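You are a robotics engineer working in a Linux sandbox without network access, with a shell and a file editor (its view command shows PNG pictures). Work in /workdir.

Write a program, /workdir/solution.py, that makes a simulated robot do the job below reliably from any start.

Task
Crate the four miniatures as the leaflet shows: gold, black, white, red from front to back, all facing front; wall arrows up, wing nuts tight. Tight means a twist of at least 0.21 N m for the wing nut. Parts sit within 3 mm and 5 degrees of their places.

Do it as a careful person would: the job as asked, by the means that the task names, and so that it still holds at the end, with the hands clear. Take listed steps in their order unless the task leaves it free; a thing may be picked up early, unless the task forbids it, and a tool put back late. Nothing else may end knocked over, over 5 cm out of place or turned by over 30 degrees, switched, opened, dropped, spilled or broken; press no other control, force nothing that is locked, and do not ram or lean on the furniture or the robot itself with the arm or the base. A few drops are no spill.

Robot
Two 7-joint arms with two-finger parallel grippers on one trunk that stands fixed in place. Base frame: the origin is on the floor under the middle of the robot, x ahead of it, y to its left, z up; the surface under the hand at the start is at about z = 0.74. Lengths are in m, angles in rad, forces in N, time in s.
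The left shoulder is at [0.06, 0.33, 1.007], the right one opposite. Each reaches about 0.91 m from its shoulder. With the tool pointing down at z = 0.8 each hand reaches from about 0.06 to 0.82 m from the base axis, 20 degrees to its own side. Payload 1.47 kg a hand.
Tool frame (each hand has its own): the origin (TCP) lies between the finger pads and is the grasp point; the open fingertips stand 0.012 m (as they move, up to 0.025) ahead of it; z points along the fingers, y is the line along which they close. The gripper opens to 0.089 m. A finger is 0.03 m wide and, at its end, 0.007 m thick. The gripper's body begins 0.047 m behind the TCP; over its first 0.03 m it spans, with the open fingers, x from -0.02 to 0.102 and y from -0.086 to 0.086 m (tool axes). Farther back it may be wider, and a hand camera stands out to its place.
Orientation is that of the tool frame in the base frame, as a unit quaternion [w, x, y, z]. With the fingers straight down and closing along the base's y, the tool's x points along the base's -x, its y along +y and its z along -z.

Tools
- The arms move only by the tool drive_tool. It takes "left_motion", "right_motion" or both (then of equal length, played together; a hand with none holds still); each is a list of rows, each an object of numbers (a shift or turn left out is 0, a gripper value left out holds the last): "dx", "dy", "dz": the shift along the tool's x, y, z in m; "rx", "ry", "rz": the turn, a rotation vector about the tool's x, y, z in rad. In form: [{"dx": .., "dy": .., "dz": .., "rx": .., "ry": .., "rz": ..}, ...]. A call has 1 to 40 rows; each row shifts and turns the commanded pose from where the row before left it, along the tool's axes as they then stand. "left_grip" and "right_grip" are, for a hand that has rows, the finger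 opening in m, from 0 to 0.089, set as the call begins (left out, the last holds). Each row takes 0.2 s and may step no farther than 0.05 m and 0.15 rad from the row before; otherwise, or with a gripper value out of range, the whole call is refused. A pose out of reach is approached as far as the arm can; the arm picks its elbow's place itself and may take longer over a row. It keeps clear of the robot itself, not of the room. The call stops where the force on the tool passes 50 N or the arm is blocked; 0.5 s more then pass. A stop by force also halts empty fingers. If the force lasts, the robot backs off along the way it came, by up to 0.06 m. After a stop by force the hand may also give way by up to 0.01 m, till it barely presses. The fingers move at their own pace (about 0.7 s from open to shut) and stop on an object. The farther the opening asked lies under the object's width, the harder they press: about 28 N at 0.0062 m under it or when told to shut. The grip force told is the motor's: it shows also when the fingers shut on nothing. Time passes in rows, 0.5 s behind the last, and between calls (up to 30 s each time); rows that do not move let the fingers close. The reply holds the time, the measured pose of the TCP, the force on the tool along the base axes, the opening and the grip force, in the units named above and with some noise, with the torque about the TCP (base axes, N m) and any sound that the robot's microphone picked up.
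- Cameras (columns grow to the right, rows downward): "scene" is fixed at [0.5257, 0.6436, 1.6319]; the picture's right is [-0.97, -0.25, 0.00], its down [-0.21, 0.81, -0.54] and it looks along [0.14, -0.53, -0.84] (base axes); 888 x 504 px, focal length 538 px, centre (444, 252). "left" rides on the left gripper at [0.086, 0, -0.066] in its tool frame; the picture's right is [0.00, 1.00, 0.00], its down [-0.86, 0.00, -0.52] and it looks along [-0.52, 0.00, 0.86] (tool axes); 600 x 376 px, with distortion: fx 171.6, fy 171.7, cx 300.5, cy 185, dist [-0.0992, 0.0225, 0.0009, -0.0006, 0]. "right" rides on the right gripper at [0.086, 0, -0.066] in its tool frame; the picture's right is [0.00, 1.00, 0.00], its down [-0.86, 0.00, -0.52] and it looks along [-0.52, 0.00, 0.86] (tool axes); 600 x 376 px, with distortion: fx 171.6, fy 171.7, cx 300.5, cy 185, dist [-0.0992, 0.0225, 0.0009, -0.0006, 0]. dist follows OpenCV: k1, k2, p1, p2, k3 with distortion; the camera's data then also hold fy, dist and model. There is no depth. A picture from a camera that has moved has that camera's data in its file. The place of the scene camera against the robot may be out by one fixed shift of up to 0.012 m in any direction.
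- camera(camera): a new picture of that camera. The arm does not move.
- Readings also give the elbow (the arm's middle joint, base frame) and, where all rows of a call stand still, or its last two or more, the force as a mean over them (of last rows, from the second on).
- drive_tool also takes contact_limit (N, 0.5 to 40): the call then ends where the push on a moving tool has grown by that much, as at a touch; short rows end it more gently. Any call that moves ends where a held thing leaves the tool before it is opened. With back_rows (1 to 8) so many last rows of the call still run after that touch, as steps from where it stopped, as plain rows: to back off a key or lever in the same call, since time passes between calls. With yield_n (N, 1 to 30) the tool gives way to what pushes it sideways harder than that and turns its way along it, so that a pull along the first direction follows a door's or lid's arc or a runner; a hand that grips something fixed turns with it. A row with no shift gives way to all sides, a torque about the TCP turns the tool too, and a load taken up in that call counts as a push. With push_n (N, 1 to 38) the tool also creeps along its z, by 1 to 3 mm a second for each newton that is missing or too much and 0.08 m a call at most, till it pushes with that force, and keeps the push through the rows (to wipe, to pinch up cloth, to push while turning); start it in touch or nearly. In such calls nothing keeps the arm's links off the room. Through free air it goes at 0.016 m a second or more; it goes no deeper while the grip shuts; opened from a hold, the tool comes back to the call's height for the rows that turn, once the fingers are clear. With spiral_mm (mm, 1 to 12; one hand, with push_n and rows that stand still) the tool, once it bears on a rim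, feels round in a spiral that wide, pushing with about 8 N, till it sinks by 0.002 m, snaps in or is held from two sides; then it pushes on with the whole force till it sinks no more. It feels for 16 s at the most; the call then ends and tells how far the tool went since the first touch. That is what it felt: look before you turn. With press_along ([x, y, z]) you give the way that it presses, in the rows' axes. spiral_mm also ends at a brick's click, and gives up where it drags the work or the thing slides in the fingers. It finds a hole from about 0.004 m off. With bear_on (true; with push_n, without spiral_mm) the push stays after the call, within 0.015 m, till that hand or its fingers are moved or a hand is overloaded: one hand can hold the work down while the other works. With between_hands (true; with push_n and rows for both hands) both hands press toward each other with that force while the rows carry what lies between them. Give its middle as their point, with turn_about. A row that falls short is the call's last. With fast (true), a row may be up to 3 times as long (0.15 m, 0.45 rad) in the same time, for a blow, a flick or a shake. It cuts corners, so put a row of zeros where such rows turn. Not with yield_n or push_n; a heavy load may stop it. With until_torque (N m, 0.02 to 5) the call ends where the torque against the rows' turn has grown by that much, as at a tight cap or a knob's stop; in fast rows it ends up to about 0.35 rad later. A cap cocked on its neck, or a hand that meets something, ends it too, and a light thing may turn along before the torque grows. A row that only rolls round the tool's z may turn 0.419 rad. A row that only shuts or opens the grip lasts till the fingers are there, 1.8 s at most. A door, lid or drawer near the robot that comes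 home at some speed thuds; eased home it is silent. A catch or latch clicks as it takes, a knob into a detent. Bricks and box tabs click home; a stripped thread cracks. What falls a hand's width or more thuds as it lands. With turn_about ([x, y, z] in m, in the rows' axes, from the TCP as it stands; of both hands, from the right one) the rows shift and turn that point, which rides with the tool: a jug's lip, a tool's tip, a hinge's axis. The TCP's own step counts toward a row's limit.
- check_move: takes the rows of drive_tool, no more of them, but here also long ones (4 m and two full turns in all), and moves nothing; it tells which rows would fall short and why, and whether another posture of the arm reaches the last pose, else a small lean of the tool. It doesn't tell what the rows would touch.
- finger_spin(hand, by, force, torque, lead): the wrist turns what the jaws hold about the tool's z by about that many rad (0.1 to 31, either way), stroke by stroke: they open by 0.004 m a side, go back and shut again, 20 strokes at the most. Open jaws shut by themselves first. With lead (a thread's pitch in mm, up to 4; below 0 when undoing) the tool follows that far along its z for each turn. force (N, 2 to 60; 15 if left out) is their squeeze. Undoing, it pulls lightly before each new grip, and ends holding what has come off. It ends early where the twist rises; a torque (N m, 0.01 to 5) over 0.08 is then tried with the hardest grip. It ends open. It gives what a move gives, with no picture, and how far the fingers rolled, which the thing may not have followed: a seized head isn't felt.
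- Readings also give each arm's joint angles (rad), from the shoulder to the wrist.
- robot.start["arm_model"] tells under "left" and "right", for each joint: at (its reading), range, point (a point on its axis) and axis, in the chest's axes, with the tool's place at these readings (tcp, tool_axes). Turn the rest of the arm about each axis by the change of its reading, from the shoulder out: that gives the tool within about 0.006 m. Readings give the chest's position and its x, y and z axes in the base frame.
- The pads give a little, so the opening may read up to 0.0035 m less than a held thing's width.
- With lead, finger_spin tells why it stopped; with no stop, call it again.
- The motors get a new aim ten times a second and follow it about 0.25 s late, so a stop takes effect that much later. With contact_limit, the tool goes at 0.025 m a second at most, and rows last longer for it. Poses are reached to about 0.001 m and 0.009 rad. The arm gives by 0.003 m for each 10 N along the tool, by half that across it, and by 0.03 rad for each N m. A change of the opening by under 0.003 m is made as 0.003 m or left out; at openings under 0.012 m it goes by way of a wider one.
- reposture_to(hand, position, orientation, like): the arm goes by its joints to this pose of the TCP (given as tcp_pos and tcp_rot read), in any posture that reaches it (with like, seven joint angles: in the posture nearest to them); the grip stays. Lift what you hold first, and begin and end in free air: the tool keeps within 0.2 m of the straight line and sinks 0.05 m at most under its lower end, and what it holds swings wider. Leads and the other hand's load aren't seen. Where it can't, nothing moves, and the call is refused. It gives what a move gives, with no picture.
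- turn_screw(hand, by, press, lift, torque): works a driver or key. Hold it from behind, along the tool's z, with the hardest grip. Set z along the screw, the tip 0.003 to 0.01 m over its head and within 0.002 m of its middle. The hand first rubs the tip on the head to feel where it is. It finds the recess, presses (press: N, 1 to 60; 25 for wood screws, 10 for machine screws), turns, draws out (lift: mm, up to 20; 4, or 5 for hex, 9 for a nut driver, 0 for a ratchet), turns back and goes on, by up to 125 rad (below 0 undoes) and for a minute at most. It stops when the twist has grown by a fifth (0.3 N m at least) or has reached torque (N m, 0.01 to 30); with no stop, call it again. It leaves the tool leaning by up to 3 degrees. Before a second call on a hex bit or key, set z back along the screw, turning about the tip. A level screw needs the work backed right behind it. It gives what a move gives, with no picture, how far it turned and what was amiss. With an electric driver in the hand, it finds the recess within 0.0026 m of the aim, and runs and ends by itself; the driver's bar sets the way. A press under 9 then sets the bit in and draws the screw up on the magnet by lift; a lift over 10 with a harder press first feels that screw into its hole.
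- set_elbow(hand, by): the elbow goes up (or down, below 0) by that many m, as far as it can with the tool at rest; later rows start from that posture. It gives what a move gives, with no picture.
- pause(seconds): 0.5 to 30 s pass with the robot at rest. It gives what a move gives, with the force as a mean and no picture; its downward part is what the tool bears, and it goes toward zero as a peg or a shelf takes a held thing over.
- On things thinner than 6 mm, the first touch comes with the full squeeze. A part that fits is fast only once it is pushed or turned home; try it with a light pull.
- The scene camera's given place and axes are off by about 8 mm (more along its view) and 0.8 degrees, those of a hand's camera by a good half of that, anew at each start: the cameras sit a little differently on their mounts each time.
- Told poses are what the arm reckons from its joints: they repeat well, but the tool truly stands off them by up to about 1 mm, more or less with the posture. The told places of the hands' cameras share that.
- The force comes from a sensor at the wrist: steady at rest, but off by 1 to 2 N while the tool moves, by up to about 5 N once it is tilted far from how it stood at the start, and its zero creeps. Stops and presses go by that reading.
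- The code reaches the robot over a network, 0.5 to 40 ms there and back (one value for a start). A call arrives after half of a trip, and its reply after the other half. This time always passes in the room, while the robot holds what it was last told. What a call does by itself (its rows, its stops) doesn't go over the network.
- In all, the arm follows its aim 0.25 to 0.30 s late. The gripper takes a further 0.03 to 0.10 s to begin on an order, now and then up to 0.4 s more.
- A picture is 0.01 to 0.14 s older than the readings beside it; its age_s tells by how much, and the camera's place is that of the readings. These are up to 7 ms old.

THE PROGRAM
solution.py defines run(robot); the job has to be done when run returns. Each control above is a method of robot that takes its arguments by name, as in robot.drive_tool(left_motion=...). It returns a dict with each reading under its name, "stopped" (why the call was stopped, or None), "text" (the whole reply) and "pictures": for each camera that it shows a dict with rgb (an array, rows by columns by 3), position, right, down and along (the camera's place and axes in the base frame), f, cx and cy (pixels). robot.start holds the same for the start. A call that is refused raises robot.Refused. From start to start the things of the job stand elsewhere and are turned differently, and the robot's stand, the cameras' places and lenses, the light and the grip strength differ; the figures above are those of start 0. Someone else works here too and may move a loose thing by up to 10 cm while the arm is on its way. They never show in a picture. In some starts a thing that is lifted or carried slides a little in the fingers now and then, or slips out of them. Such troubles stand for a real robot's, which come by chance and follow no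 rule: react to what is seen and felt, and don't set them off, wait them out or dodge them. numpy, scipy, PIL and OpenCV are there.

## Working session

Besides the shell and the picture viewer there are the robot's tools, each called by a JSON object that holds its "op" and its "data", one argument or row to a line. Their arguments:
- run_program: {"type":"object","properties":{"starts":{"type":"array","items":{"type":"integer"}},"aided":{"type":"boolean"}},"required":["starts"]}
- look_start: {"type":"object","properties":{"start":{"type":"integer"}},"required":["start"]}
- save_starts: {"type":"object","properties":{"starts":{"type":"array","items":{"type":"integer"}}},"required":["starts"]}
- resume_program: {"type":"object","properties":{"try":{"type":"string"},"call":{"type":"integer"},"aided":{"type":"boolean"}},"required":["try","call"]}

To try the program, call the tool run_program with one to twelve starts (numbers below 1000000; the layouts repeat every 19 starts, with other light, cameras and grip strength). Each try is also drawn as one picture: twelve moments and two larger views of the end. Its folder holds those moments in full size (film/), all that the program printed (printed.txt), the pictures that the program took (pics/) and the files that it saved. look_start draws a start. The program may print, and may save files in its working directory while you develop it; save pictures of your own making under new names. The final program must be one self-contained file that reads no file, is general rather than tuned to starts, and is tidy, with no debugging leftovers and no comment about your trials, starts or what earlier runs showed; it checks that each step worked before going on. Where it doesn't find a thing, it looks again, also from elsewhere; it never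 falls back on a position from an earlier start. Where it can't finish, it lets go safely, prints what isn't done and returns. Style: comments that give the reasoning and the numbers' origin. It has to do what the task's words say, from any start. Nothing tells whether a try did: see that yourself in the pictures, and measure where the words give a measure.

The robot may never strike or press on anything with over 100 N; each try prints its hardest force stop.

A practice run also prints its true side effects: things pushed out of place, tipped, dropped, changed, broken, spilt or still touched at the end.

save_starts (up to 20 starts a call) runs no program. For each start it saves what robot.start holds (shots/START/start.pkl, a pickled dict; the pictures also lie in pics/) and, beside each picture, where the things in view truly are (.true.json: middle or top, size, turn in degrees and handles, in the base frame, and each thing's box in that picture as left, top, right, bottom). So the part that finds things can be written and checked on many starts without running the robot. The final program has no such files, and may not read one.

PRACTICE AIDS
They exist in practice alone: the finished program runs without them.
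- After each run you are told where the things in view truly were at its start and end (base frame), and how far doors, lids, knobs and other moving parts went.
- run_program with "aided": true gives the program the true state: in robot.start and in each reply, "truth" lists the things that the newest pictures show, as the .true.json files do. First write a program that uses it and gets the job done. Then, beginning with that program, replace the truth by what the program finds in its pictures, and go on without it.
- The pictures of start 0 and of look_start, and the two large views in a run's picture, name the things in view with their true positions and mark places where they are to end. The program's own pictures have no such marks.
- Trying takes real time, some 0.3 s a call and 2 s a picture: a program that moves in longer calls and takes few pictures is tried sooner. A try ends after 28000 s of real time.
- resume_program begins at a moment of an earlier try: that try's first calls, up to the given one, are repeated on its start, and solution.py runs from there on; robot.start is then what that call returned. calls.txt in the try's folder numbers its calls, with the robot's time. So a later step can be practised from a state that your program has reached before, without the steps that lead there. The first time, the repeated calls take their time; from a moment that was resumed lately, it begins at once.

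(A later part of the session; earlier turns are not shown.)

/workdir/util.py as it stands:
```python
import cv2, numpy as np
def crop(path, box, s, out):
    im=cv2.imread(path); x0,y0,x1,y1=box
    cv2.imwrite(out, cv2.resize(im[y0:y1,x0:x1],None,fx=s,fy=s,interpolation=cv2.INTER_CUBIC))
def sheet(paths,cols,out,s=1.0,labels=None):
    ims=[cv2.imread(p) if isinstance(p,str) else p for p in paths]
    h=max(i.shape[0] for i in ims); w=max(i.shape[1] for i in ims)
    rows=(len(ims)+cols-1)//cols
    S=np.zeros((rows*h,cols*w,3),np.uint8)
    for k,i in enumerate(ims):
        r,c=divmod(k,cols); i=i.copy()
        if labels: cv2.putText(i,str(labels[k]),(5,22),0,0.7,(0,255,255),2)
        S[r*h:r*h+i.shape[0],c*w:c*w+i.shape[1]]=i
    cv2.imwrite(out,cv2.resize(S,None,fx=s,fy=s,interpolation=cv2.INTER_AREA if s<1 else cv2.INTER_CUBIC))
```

```bash
cd /workdir; ls; ls src runs; cat src/10_geometry.py src/20_shapes.py
```

```text
__pycache__
ba.py
dev.py
geo.py
kin.py
met.py
pics
runs
shots
solution.py
src
start0
util.py
v
runs:
002_start0
003_start3
004_start3
005_start3
006_start3
007_start3
008_start3

src:
10_geometry.py
20_shapes.py
30_fit.py
x1.py
x2.py
x3.py
x4.py
x5.py
x6.py
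x7.py
x_base.py
"""Crates four framed miniatures as the leaflet shows.

Leaflet order: black combs, miniatures, blue combs, walls, lid, battens, wing nuts.

Every part has a small solid model.  The hand cameras are calibrated against the
crate and their own fingers, and a part's pose comes from fitting its model's edges
to the pictures: where it lies, how it sits in the fingers, and where it ended up.
The crate stands loose and slides under about 2 N, so it is measured anew before
each placement and parts are lowered by feel.

Lengths are in m; sizes of parts are written in mm and were measured from rectified
close-ups.  A pose is a 4x4 matrix.
"""
import itertools

import cv2
import numpy as np
from scipy.spatial import ConvexHull
from scipy.spatial.transform import Rotation

MM = 0.001
DEG = np.pi / 180


# ------------------------------------------------------------------ poses

def shift(x=0.0, y=0.0, z=0.0):
    pose = np.eye(4)
    pose[:3, 3] = x, y, z
    return pose


def turn(x=0.0, y=0.0, z=0.0):
    """The pose that turns by this rotation vector."""
    pose = np.eye(4)
    pose[:3, :3] = cv2.Rodrigues(np.array([x, y, z], float))[0]
    return pose


def nudge(six):
    """Three shifts and a rotation vector as a pose."""
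    return shift(*six[:3]) @ turn(*six[3:])


def as_six(pose):
    return np.r_[pose[:3, 3], Rotation.from_matrix(pose[:3, :3]).as_rotvec()]


def inverse(pose):
    back = np.eye(4)
    back[:3, :3] = pose[:3, :3].T
    back[:3, 3] = -pose[:3, 3] @ pose[:3, :3]
    return back


def apply(pose, points):
    return np.asarray(points, float) @ pose[:3, :3].T + pose[:3, 3]


def flat(x, y, z, yaw):
    return shift(x, y, z) @ turn(z=yaw)


def yaw_of(pose):
    return np.arctan2(pose[1, 0], pose[0, 0])


def wrap(angle):
    return (angle + np.pi) % (2 * np.pi) - np.pi


def gap(a, b):
    """Distance and angle between two poses."""
    six = as_six(inverse(a) @ b)
    return np.linalg.norm(six[:3]), np.linalg.norm(six[3:])


def unit(vectors):
    return vectors / np.maximum(np.linalg.norm(vectors, axis=-1, keepdims=True), 1e-12)


# ------------------------------------------------------------------ solid models

class Solid:
    """A convex body: its face planes and its edges with the two faces that meet there."""

    def __init__(self, corners_mm, smooth=False, drawn=True):
        self.corners = np.array(corners_mm, float) * MM
        hull = ConvexHull(self.corners)
        self.planes = np.unique(hull.equations.round(7), axis=0)
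        self.edges = []
        for face, others in enumerate(hull.neighbors if drawn else []):
            for k, other in enumerate(others):
                n1, n2 = hull.equations[face, :3], hull.equations[other, :3]
                if other > face and n1 @ n2 < 0.999:
                    a, b = self.corners[np.delete(hull.simplices[face], k)]
                    # A facet's edge on a round surface shows only as its outline.
                    self.edges.append((a, b, n1, n2, smooth and n1 @ n2 > 0.8))


def box(xs, ys, zs, **options):
    return Solid(list(itertools.product(xs, ys, zs)), **options)


def slab(outline_xz, ys, **options):
    return Solid([(x, y, z) for x, z in outline_xz for y in ys], **options)


def rod(x, y, radius, zs):
    angles = np.arange(20) * np.pi / 10
    return Solid([(x + radius * np.cos(a), y + radius * np.sin(a), z) for a in angles for z in zs],
                 smooth=True)


def ring(x, y, z, radius, up=1):
    """The rim of a hole in a level face, as edges."""
    rim = [np.array([x + radius * np.cos(a), y + radius * np.sin(a), z]) * MM
           for a in np.arange(13) * np.pi / 6]
    normal = np.array([0.0, 0.0, up])
    return [(a, b, normal, normal, False) for a, b in zip(rim, rim[1:])]


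def line(a, b, normal):
    """A border between two colours on a flat face, as an edge."""
    normal = np.array(normal, float)
    return [(np.array(a) * MM, np.array(b) * MM, normal, normal, False)]


class Shape:
    """Solids and marks, with points sampled along all edges that can show."""

    def __init__(self, solids, marks=(), spacing=3.0):
        self.solids = solids
        most = max(len(s.planes) for s in solids)
        self.planes = np.array([np.pad(s.planes, ((0, most - len(s.planes)), (0, 0)), "edge")
                                for s in solids])
        self.low = np.array([s.corners.min(0) for s in solids])
        self.high = np.array([s.corners.max(0) for s in solids])
        self.corners = np.vstack([s.corners for s in solids])
        rows = []
        for number, (a, b, n1, n2, outline) in enumerate([e for s in solids for e in s.edges] + list(marks)):
            count = int(np.ceil(np.linalg.norm(b - a) / (spacing * MM)))
            rows += [np.r_[a + (b - a) * (i + 0.5) / count, unit(b - a), n1, n2, outline, number]
                     for i in range(count)]
        rows = np.array(rows).reshape(-1, 14)
        # Where solids join, an edge is left only if they don't continue each other's faces:
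        # of the three free quadrants round it, none or two are filled.
        points, n1, n2 = rows[:, :3], rows[:, 6:9], rows[:, 9:12]
        out, side = unit(n1 + n2) * 0.2 * MM, unit(n1 - n2) * 0.2 * MM
        filled = [self.depth(points + d) > 0 for d in (side - 0.3 * out, -side - 0.3 * out, out)]
        rows = rows[(np.sum(filled, axis=0) % 2 == 0) | (np.abs(n1 - n2).sum(1) == 0)]
        self.points, self.along, self.n1, self.n2 = (rows[:, k:k + 3] for k in (0, 3, 6, 9))
        self.outline_only, self.edge = rows[:, 12] > 0, rows[:, 13].astype(int)

    def depth(self, points):
        """How deep the points lie inside (below 0: at least that far outside)."""
        height = np.einsum("spk,nk->nsp", self.planes[..., :3], points) + self.planes[..., 3]
        return -height.max(2).min(1)

    def hides(self, eye, points, margin=-0.1 * MM):
        """Which of the points are hidden from the eye (both in the shape's own frame)."""
        rays = points - eye
        rays[np.abs(rays) < 1e-9] = 1e-9
        near = (self.low - abs(margin) - eye)[None] / rays[:, None]
        far = (self.high + abs(margin) - eye)[None] / rays[:, None]
        point, solid = np.nonzero(np.minimum(near, far).max(2).clip(0) < np.maximum(near, far).min(2).clip(None, 1))
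        planes = self.planes[solid]
        start = planes[..., :3] @ eye + planes[..., 3] - margin
        slope = np.einsum("npk,nk->np", planes[..., :3], rays[point])
        cross = -start / np.where(np.abs(slope) < 1e-12, 1e-12, slope)
        enter = np.where(slope <= -1e-12, cross, 0).max(1, initial=0)
        leave = np.where(slope > -1e-12, cross, 1).min(1, initial=1)
        hidden = np.zeros(len(points), bool)
        hidden[point[enter < leave]] = True
        return hidden


SIDES = (-1, 1)
CORNERS = list(itertools.product(SIDES, SIDES))

# Heights over the crate's feet, and places from its middle (mm); x runs front to back.
FLOOR, POST_TOP, STUD_TOP = 22.0, 134.0, 163.5
CHANNEL, GROOVE, STUD = 40.0, 76.5, 80.5
SLOTS = (-48.0, -16.0, 16.0, 48.0)
COMB_BACK, FRAME_HEIGHT, LID_THICK, BATTEN_THICK = 10.0, 90.0, 5.0, 12.0
NUT_BODY = 8.0


def crate_shape():
    solids = [box((-88, 88), (-88, 88), (12, FLOOR))]
    posts = (FLOOR, POST_TOP)
    for sx, sy in CORNERS:
        solids += [box((58 * sx, 88 * sx), (58 * sy, 88 * sy), (0, 12)),
                   box((73.6 * sx, 88 * sx), (73.6 * sy, 88 * sy), posts),
                   box((68 * sx, 73.6 * sx), (79.6 * sy, 88 * sy), posts),
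                   box((79.6 * sx, 88 * sx), (68 * sy, 73.6 * sy), posts),
                   box((68 * sx, 73.4 * sx), (68 * sy, 73.4 * sy), posts),
                   rod(STUD * sx, STUD * sy, 3, (POST_TOP, STUD_TOP - 0.5)),
                   box((-60, 60), (CHANNEL * sy + 14 * sx, CHANNEL * sy + 18.5 * sx), (FLOOR, FLOOR + 5)),
                   box((67.5 * sx, 72.5 * sx), (CHANNEL * sy - 13, CHANNEL * sy + 13), (FLOOR, FLOOR + 5))]
    return Shape(solids)


def comb_shape(height, teeth_up):
    """A back with five teeth whose tips are chamfered by 2 mm toward the slots."""
    def level(z):
        return z if teeth_up else height - z

    solids = [box((-66, 66), (-13, 13), (level(0), level(COMB_BACK)))]
    for middle in (-64, -32, 0, 32, 64):
        outline = [(np.clip(middle + side * half, -66, 66), level(z)) for side in SIDES
                   for half, z in ((9, COMB_BACK), (9, height - 3), (7, height))]
        solids.append(slab(outline, (-13, 13)))
    return Shape(solids)


def frame_shape():
    bars = [box((-66, 66), (-6.5, 6.5), zs) for zs in ((0, 14), (76, FRAME_HEIGHT))]
    bars += [box((52 * side, 66 * side), (-6.5, 6.5), (14, 76)) for side in SIDES]
    return Shape(bars + [box((-52, 52), (-2, 2), (14, 76), drawn=False)])


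def lid_shape():
    holes = [e for sx, sy in CORNERS for e in ring(STUD * sx, STUD * sy, LID_THICK, 4)]
    return Shape([box((-89, 89), (-89, 89), (0, LID_THICK)), box((-44, 44), (-9, 9), (LID_THICK, 28))], holes)


def batten_shape():
    holes = [e for side in SIDES for e in ring(STUD * side, 0, BATTEN_THICK, 3.8)]
    return Shape([box((-90, 90), (-9, 9), (0, BATTEN_THICK))], holes)


def nut_shape():
    wing = [(5.5, 1), (14.5, 7), (16, 16), (14.5, 18), (10, 18), (5, 8)]
    wings = [slab([(x * side, z) for x, z in wing], (-1.25, 1.25)) for side in SIDES]
    return Shape([rod(0, 0, 6.5, (0, NUT_BODY))] + wings, ring(0, 0, NUT_BODY, 3.2) + ring(0, 0, 0, 3.2, -1),
                 spacing=1.5)


# The board's frame lies on its mat, under the crate's middle as that is laid out.
BOARD_X, BOARD_Y, BOARD_THICK, BOARD_RIM = (-212.0, 108.0), (-430.0, 430.0), 9.0, 6.0
RACK_X, FRAME_RACK_Y, WALL_RACK_Y = (-180.0, -100.0, -20.0, 60.0), 185.0, 350.0


def board_shape():
    solids = [box(BOARD_X, BOARD_Y, (-BOARD_THICK, 0), drawn=False)]
    for x, side in itertools.product(RACK_X, SIDES):
        solids += [box((x + 7 * side, x + 15 * side), (FRAME_RACK_Y - 40, FRAME_RACK_Y + 40), (0, 12)),
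                   box((x + 3 * side, x + 11 * side), (WALL_RACK_Y - 45, WALL_RACK_Y + 45), (0, 16))]
    (x0, x1), (y0, y1) = (np.add(span, (BOARD_RIM, -BOARD_RIM)) for span in (BOARD_X, BOARD_Y))
    mat = [(x0, y0, 0), (x1, y0, 0), (x1, y1, 0), (x0, y1, 0)]
    return Shape(solids, [e for k in range(4) for e in line(mat[k - 1], mat[k], (0, 0, 1))], spacing=5.0)


# Each part's frame: origin under its middle, x along its length, y across the grip, z up.
SHAPES = {
    "board": board_shape(),
    "crate": crate_shape(),
    "black comb": comb_shape(26, True),
    "blue comb": comb_shape(24, False),
    "miniature": frame_shape(),
    "wall": Shape([box((-73, 73), (-2.5, 2.5), (0, 112))]),
    "lid": lid_shape(),
    "batten": batten_shape(),
    "nut": nut_shape(),
}


def tip_reach(opening):
    """How far the fingertips stand ahead of the TCP: they swing on 55 mm links,
    which gives the stated 12 mm when open and 25 mm when nearly shut."""
    return np.sqrt(0.055 ** 2 - (opening / 2 - 0.009) ** 2) - 0.030


def gripper_shape(opening):
    """The gripper in the tool's frame; only the pads' edges are sharp enough to fit."""
    half, tip = opening / 2 / MM, tip_reach(opening) / MM
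    solids = [Solid([(x * sx, y * sy, z) for sx, sy in CORNERS
                     for x, y, z in ((24, 52, -45), (40, 52, -160))], drawn=False)]
    for side in SIDES:
        def out(*ys):
            return [side * (half + y) for y in ys]

        knuckle = list(itertools.product((-16, 16), out(1, 16), (tip - 38, tip - 58)))
        solids += [box((-15, 15), out(0, 7), (tip - 38, tip)),
                   box((-12, 12), out(7, 13), (tip - 38, tip - 12), drawn=False),
                   Solid(knuckle + list(itertools.product((-9, 9), out(42), (tip - 64, tip - 84)))
                         + list(itertools.product((-16, 16), (side * 15, side * 35), (-50,))), drawn=False)]
    return Shape(solids, spacing=2.0)
```

```bash
cd /workdir; cat src/30_fit.py dev.py kin.py src/x_base.py
```

```text
# ------------------------------------------------------------------ fitting models to pictures

class Thing:
    """Something with a pose: a part in the base frame, or fixed to the tool of the hand
    that holds it.  A camera's mount is a thing without a shape."""

    def __init__(self, kind, pose, shape=None):
        self.kind, self.pose, self.hand = kind, pose, None
        self.shape = shape or SHAPES.get(kind)
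        self.colour = None
        self.placed = False

    @property
    def middle(self):
        return apply(self.pose, (self.shape.corners.min(0) + self.shape.corners.max(0)) / 2)


class View:
    """A hand camera's picture, with the tool's pose and the gripper as it then stood."""

    def __init__(self, picture, hand, mount, tool, opening):
        self.rgb = picture["rgb"].astype(np.float32)
        self.hand, self.mount, self.tool = hand, mount, tool
        self.focal = np.array([picture["f"], picture.get("fy", picture["f"])])
        # The told centre counts from the picture's corner, array indices from a pixel's middle.
        self.centre = np.array([picture["cx"], picture["cy"]]) - 0.5
        self.lens = np.array(picture.get("dist", np.zeros(5)), float)
        self.gripper = Thing("gripper", np.eye(4), gripper_shape(opening))
        self.gripper.hand = hand

    @property
    def camera(self):
        return self.tool @ self.mount.pose

    def to_camera(self, thing, pose=None):
        pose = thing.pose if pose is None else pose
        return inverse(self.mount.pose if thing.hand == self.hand else self.camera) @ pose

    def project(self, points):
        """Pixels of points in the camera's frame; those beside or behind it fall far outside."""
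        depth = np.maximum(points[..., 2], 1e-4)
        x, y = (np.clip(points[..., k] / depth, -5, 5) for k in (0, 1))
        k1, k2, p1, p2, k3 = self.lens
        r2 = x * x + y * y
        radial = 1 + r2 * (k1 + r2 * (k2 + r2 * k3))
        bent = np.stack([x * radial + 2 * p1 * x * y + p2 * (r2 + 2 * x * x),
                         y * radial + p1 * (r2 + 2 * y * y) + 2 * p2 * x * y], -1)
        return bent * self.focal + self.centre

    def pixels(self, points):
        """Pixels of points in the base frame."""
        return self.project(apply(inverse(self.camera), points))

    def inside(self, pixels, border=4):
        return ((pixels >= border) & (pixels < np.array(self.rgb.shape[1::-1]) - border)).all(-1)

    def colours(self, pixels, image=None):
        image = self.rgb if image is None else image
        grid = pixels.astype(np.float32).reshape(len(pixels), -1, 2)
        found = cv2.remap(image, grid, None, cv2.INTER_LINEAR, borderMode=cv2.BORDER_REPLICATE)
        return found.reshape(pixels.shape[:-1] + image.shape[2:])

    def hidden(self, points, things, but=None):
        """Which points (camera frame) lie behind the gripper or one of the things."""
        hidden = np.zeros(len(points), bool)
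        for thing in [self.gripper] + [t for t in things if t.hand in (None, self.hand)]:
            back = inverse(self.to_camera(thing))
            # The gripper's model is rough, so it hides a little more than its size.
            margin = 1.5 * MM if thing is self.gripper and thing is not but else -0.1 * MM
            hidden |= thing.shape.hides(back[:3, 3], apply(back, points), margin)
        return hidden

    def edge_points(self, thing, things):
        """The numbers of the thing's edge points that this picture shows."""
        shape, seen = thing.shape, self.to_camera(thing)
        sight = unit(inverse(seen)[:3, 3] - shape.points)
        f1, f2 = (sight * shape.n1).sum(1), (sight * shape.n2).sum(1)
        points = apply(seen, shape.points)
        shown = np.where(shape.outline_only, f1 * f2 < 0, np.maximum(f1, f2) > 0.05)
        shown &= self.inside(self.project(points)) & (np.abs((sight * shape.along).sum(1)) < 0.995)
        chosen = np.nonzero(shown)[0]
        others = [t for t in things if t is not thing] + [thing] * (thing is not self.gripper)
        return chosen[~self.hidden(points[chosen], others, but=thing)]


class Edges:
    """One thing's edge points in one picture, each with the colour steps found across it."""

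    STEP = 0.5      # px between the samples of a profile
    CHOICES = 4     # steps kept for each point

    def __init__(self, view, thing, things, reach):
        self.view, self.thing = view, thing
        shape, seen = thing.shape, view.to_camera(thing)
        chosen = view.edge_points(thing, things)
        here = view.project(apply(seen, shape.points[chosen]))
        ahead = view.project(apply(seen, shape.points[chosen] + 0.1 * MM * shape.along[chosen]))
        self.chosen, self.points, self.start = chosen, shape.points[chosen], here
        tangent = unit(ahead - here)
        self.normal = tangent[:, ::-1] * (1, -1)
        self.offsets = self.strength = np.zeros((0, self.CHOICES))
        if len(chosen):
            self.search(tangent, reach)

    def search(self, tangent, reach):
        across = np.arange(-reach - 1.5, reach + 1.6, self.STEP)
        grid = (self.start[:, None, None] + across[None, :, None, None] * self.normal[:, None, None]
                + np.array([-1.2, 0, 1.2])[None, None, :, None] * tangent[:, None, None])
        profile = self.view.colours(grid).mean(2)
        # The step over 2 px, as a share of the brightness there: shade then counts like light.
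        rise = np.linalg.norm(profile[:, 4:] - profile[:, :-4], axis=2)
        rise += np.linalg.norm(profile[:, 3:-1] - profile[:, 1:-3], axis=2)
        left, mid, right = rise[:, :-2], rise[:, 1:-1], rise[:, 2:]
        share = np.where((mid > left) & (mid >= right), mid, 0) / (profile[:, 3:-3].sum(2) + 90)
        best = np.argsort(-share, axis=1)[:, :self.CHOICES]
        left, mid, right, share = (np.take_along_axis(a, best, 1) for a in (left, mid, right, share))
        peak = 0.5 * (left - right) / np.minimum(left - 2 * mid + right, -1e-6)
        self.offsets = across[3:-3][best] + self.STEP * peak.clip(-0.5, 0.5)
        # Grain and wood figure give shares of about 0.02, true edges 0.05 to 0.5.
        self.strength = share ** 2 / (share ** 2 + 0.05 ** 2)

    def misfit(self, width):
        """Each point's distance (px) from its likeliest step, that step's weight, and
        how the distance changes as the point moves in the camera's frame."""
        points = apply(self.view.to_camera(self.thing), self.points)
        moved = self.view.project(points[:, None] + np.r_[np.zeros((1, 3)), 1e-5 * np.eye(3)])
        across = ((moved - self.start[:, None]) * self.normal[:, None]).sum(2)
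        errors = across[:, :1] - self.offsets
        weights = self.strength / (1 + (errors / width) ** 2) ** 2
        best = weights.argmax(1)[:, None]
        return (np.take_along_axis(errors, best, 1)[:, 0], np.take_along_axis(weights, best, 1)[:, 0],
                (across[:, 1:] - across[:, :1]) / 1e-5, points)


def fit(views, targets, free, things, reaches=(6, 3, 2)):
    """Moves the free things until the targets' edges lie on the pictures' colour steps.

    free maps each thing that may move to how far it is expected to (three shifts and three
    turns in its own frame; 0 holds one still).  things may hide edges.  reaches are the
    search widths (px) of the rounds.  Returns for each target the share of its shown edge
    points that found a step, and their number."""
    order = list(free)
    slack = np.concatenate([np.array(free[t], float) for t in order]) if order else np.zeros(0)
    loose = slack > 0
    first = [t.pose for t in order]
    for reach in reaches:
        groups = [Edges(view, target, things, reach) for view in views for target in targets
                  if target.kind != "gripper" or target is view.gripper]
        groups = [g for g in groups if len(g.points)]
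        for width in np.geomspace(reach, max(reach / 3, 0.8), 5 if order else 0):
            normal = np.diag(1 / slack[loose] ** 2)
            drift = np.concatenate([as_six(inverse(a) @ t.pose) for a, t in zip(first, order)])
            pull = drift[loose] / slack[loose] ** 2
            for group in groups:
                errors, weights, slope, points = group.misfit(width)
                rates = np.zeros((len(errors), len(slack)))
                for k, thing in enumerate(order):
                    if thing is group.thing:
                        own = slope @ group.view.to_camera(thing)[:3, :3]
                        rates[:, 6 * k:6 * k + 6] = np.c_[own, np.cross(group.points, own)]
                    elif thing is group.view.mount:
                        rates[:, 6 * k:6 * k + 6] = -np.c_[slope, np.cross(points, slope)]
                rates = rates[:, loose]
                normal += rates.T @ (rates * weights[:, None]) / width ** 2
                pull += rates.T @ (errors * weights) / width ** 2
            step = np.zeros(len(slack))
            step[loose] = -np.linalg.solve(normal, pull)
            for k, thing in enumerate(order):
                thing.pose = thing.pose @ nudge(step[6 * k:6 * k + 6])
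    support = []
    for target in targets:
        weights = np.concatenate([g.misfit(1.5)[1] for g in groups if g.thing is target] + [[]])
        support.append((weights.sum() / max(len(weights), 1), len(weights)))
    return support
import pickle,glob,os,sys,time,json
src=''.join(open(f).read() for f in sorted(glob.glob('/workdir/src/[1-9]*_*.py')))
exec(compile(src,'solution','exec'))
from util import sheet
np.set_printoptions(precision=2,suppress=True,linewidth=170)
def cam_pose(p):
    R=np.array([p['right'],p['down'],p['along']],float).T; u,_,vt=np.linalg.svd(R)
    T=np.eye(4); T[:3,:3]=u@vt; T[:3,3]=p['position']; return T
def tcp_pose(l,h):
    q=l[h+'_tcp_rot']; T=np.eye(4); T[:3,:3]=Rotation.from_quat([*q[1:],q[0]]).as_matrix(); T[:3,3]=l[h+'_tcp_pos']; return T
def bgr(a): return cv2.cvtColor(np.clip(a,0,255).astype(np.uint8),cv2.COLOR_RGB2BGR)
def draw(view,targets,things,s=3,box=None,col=(0,255,255)):
    im=cv2.resize(bgr(view.rgb),None,fx=s,fy=s,interpolation=cv2.INTER_CUBIC)
    for t in targets:
        ch=view.edge_points(t,things); uv=(view.project(apply(view.to_camera(t),t.shape.points[ch]))+.5)*s-.5
        for u in uv: cv2.circle(im,(int(u[0]*16),int(u[1]*16)),int(9*max(1,s/3)),col,-1,cv2.LINE_AA,4)
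    if box: im=im[int(box[1]*s):int(box[3]*s),int(box[0]*s):int(box[2]*s)]
    return im
def edge_report(views,thing,things,minn=25,reach=2):
    """per edge: 3D offset (mm) that best explains the residuals"""
    acc={}
    for v in views:
        t=v.gripper if thing is None else thing
        g=Edges(v,t,things,reach)
        if not len(g.points): continue
        e,w,sl,_=g.misfit(1.2); own=sl@v.to_camera(t)[:3,:3]
        for k in np.unique(t.shape.edge[g.chosen]):
            m=t.shape.edge[g.chosen]==k; a=acc.setdefault(k,[np.zeros((3,3)),np.zeros(3),0,0])
            a[0]+=own[m].T@(own[m]*w[m,None]); a[1]+=own[m].T@(e[m]*w[m]); a[2]+=m.sum(); a[3]+=w[m].sum()
    out=[]
    for k,(H,b,n,w) in sorted(acc.items()):
        if n<minn: continue
        H=H+np.eye(3)*1e6; d=-np.linalg.solve(H,b); P=t.shape.points[t.shape.edge==k]
        out.append((P.mean(0)*1e3,t.shape.along[t.shape.edge==k][0],d*1e3,np.sqrt(np.diag(np.linalg.inv(H)))*1e3,n,w/n))
    return out
import numpy as np
from scipy.spatial.transform import Rotation as Rot
def rot(axis,a):
    x,y,z=axis; c,s=np.cos(a),np.sin(a); C=1-c
    return np.array([[c+x*x*C,x*y*C-z*s,x*z*C+y*s],[y*x*C+z*s,c+y*y*C,y*z*C-x*s],[z*x*C-y*s,z*y*C+x*s,c+z*z*C]])
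PTS=np.array([[0,0,0],[0,0,0],[0,0,.293],[.0525,0,.293],[-.025,0,.6355],[-.025,0,.6355],[-.101,0,.7325],[-.101,0,.8823]])
LIM=np.array([[-3.05433, 3.05433], [-2.02458, 2.05949], [-3.05433, 3.05433], [-0.05236, 3.15905], [-3.05433, 3.05433], [-1.65806, 3.10669], [-3.05433, 3.05433]])
def fk(h,q):
    s=1 if h=='right' else -1
    R=np.eye(3); p=np.array([.06,-.33*s,1.007]); P=[];A=[];Rs=[]
    for j in range(7):
        if j: p=p+R@(PTS[j]-PTS[j-1])
        a=np.array([0,1.,0]) if j%2 else np.array([0,0,s*1.])
        P.append(p);A.append(R@a); R=R@rot(a,q[j]); Rs.append(R)
    return p+R@(PTS[7]-PTS[6]),R@np.diag([-1.,-1,1]),np.array(P),np.array(A),Rs
def ik(h,p,R,q0,qn=None,it=200):
    q=np.array(q0,float)
    for _ in range(it):
        t,Rt,P,A,_=fk(h,q)
        e=np.r_[p-t,Rot.from_matrix(R@Rt.T).as_rotvec()*0.3]
        J=np.r_[np.cross(A,t-P).T,A.T*0.3]
        Ji=J.T@np.linalg.inv(J@J.T+1e-5*np.eye(6))
        dq=Ji@e
        if qn is not None:
            w=np.array([0,0,1,0,1,0,0]); dq+=(np.eye(7)-Ji@J)@(w*(qn-q))*0.5
        q+=dq*min(1,0.3/(abs(dq).max()+1e-12))
        if abs(dq).max()<1e-5:break
    return q,np.linalg.norm(e)
def planar(h,p,R):
    s=1 if h=='right' else -1
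    az=np.arctan2(p[1]+.33*s,p[0]-.06); yaw=np.arctan2(R[1,0],R[0,0])
    q7=(az-yaw+np.pi)%(2*np.pi)-np.pi
    q,e=ik(h,np.array(p,float),R,[s*az,0.2,0,1.7,0,1.2,s*q7],np.zeros(7))
    q[6]=(q[6]+np.pi)%(2*np.pi)-np.pi
    return q,e
import numpy as np, cv2, time, pickle, os, sys
from scipy.spatial.transform import Rotation as Rot
DOWN=np.array([[-1.,0,0],[0,1,0],[0,0,-1]])
def Rz(a): return Rot.from_rotvec([0,0,a]).as_matrix()
def Ry(a): return Rot.from_rotvec([0,a,0]).as_matrix()
def Rx(a): return Rot.from_rotvec([a,0,0]).as_matrix()
def q2R(q): return Rot.from_quat([q[1],q[2],q[3],q[0]]).as_matrix()
class B:
    def __init__(s,robot):
        s.r=robot; s.last=robot.start; s.n=0
    def pose(s,h): return np.array(s.last[h+'_tcp_pos']),q2R(s.last[h+'_tcp_rot'])
    def rows(s,h,p,R,step=0.04,rstep=0.14):
        p0,R0=s.pose(h); p=np.array(p,float)
        rv=Rot.from_matrix(R0.T@R).as_rotvec()
        n=int(max(1,np.ceil(np.linalg.norm(p-p0)/step),np.ceil(np.linalg.norm(rv)/rstep)))
        out=[];Rc=R0
        for i in range(n):
            d=Rc.T@(p-p0)/n
            out.append(dict(zip(('dx','dy','dz','rx','ry','rz'),map(float,list(d)+list(rv/n)))))
            Rc=Rc@Rot.from_rotvec(rv/n).as_matrix()
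        return out
    def go(s,h,p,R,grip=None,step=0.04,**kw):
        a={h+'_motion':s.rows(h,p,R,step)}
        if grip is not None:a[h+'_grip']=grip
        t=time.time()
        s.last=s.r.drive_tool(**a,**kw)
        q,Rq=s.pose(h)
        print('go',h,np.round(p,4),'err mm',np.round((q-p)*1000,1),'deg',np.round(np.degrees(Rot.from_matrix(Rq@R.T).as_rotvec()),2),s.last['stopped'],'t',s.last['time'],'real %.1f'%(time.time()-t),list(s.last.get('pictures',{})),s.last[h+'_joint angles'])
        return s.last
    def pic(s,c):
        t=time.time()
        r=s.r.camera(camera=c); s.n+=1
        print('pic',c,'real %.1f'%(time.time()-t),r.get('time'),list(r))
        return r['pictures'][c]
CAM=np.array([0.086,0,-0.066])
def T(yaw,tilt=0.0):
    """yaw: direction (deg) in which the tool x (camera side) points; tilt: about tool y (deg)"""
    return Rz(np.radians(yaw)+np.pi)@DOWN@Ry(np.radians(tilt))
LOG=[]
def snap(b,h,tag=''):
    r=b.r.camera(camera=h); p=r['pictures'][h]
    LOG.append(dict(tag=tag,h=h,pic=p,last={k:v for k,v in b.last.items() if k not in('pictures','text')},truth=r.get('truth')))
    return p
def dump(): pickle.dump(LOG,open('log.pkl','wb'))
def goq(b,h,p,R,grip=None,step=0.04,**kw):
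    rows=b.rows(h,p,R,step)+[{}]
    a={h+'_motion':rows}
    if grip is not None:a[h+'_grip']=grip
    b.last=b.r.drive_tool(**a,**kw)
    q,Rq=b.pose(h)
    e=np.linalg.norm(q-p)*1000; er=np.degrees(Rot.from_matrix(Rq@R.T).magnitude())
    if e>1.5 or er>0.7 or b.last['stopped']: print('!go',h,np.round(p,3),'err %.1f mm %.1f deg'%(e,er),b.last['stopped'],b.last[h+'_joint angles'])
    return b.last
sys.path.insert(0,'/workdir')
import kin
def R2q(R):
    x,y,z,w=Rot.from_matrix(R).as_quat(); return [float(w),float(x),float(y),float(z)]
def jump(b,h,p,R,verbose=False):
    q,e=kin.planar(h,p,R); t0=b.last['time']; t=time.time()
    b.last=b.r.reposture_to(hand=h,position=[float(v) for v in p],orientation=R2q(R),like=[float(v) for v in np.clip(q,kin.LIM[:,0],kin.LIM[:,1])])
    pp,Rq=b.pose(h)
    if verbose: print('jump',np.round(p,3),'dq',np.round(np.array(b.last[h+'_joint angles'])-q,2),'err %.1f mm %.2f deg'%(np.linalg.norm(pp-p)*1000,np.degrees(Rot.from_matrix(Rq@R.T).magnitude())),'dt %.1f real %.1f'%(b.last['time']-t0,time.time()-t),b.last['stopped'] or '')
def camat(c,R): return np.array(c)-R@CAM
def rd(b,h,tag=''):
    l=b.last; p,R=b.pose(h)
    print('%s t%.1f p%s yaw %.1f F%s M%s w%.4f gf%.0f %s'%(tag,l['time'],np.round(p*1000,1),np.degrees(np.arctan2(R[1,0],R[0,0])),l[h+'_contact_force'],l[h+'_moment'],l[h+'_grip_width'],l[h+'_gripper_force'],l['stopped'] or ''),*[x for x in l['text'].split('\n') if not x.startswith(('left_','right_','time','chest','stopped')) and 'joints allow' not in x])
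def drv(b,h,rows,grip=None,**kw):
    a={h+'_motion':rows}
    if grip is not None:a[h+'_grip']=grip
    b.last=b.r.drive_tool(**a,**kw); return b.last
def nuts(b):
    t=b.r.camera(camera='right').get('truth') or []
    print('   ',[(x['centre'],x['yaw'],x['tilt']) for x in t if 'nut' in x['name']])
def fine(b,h,p,R,n=3,tol=0.00015):
    for i in range(n):
        q,Rq=b.pose(h)
        if i and np.linalg.norm(q-p)<tol and Rot.from_matrix(Rq@R.T).magnitude()<0.003: break
        drv(b,h,b.rows(h,p,R)+[{}]*2)
    return np.round((b.pose(h)[0]-p)*1000,1)
```

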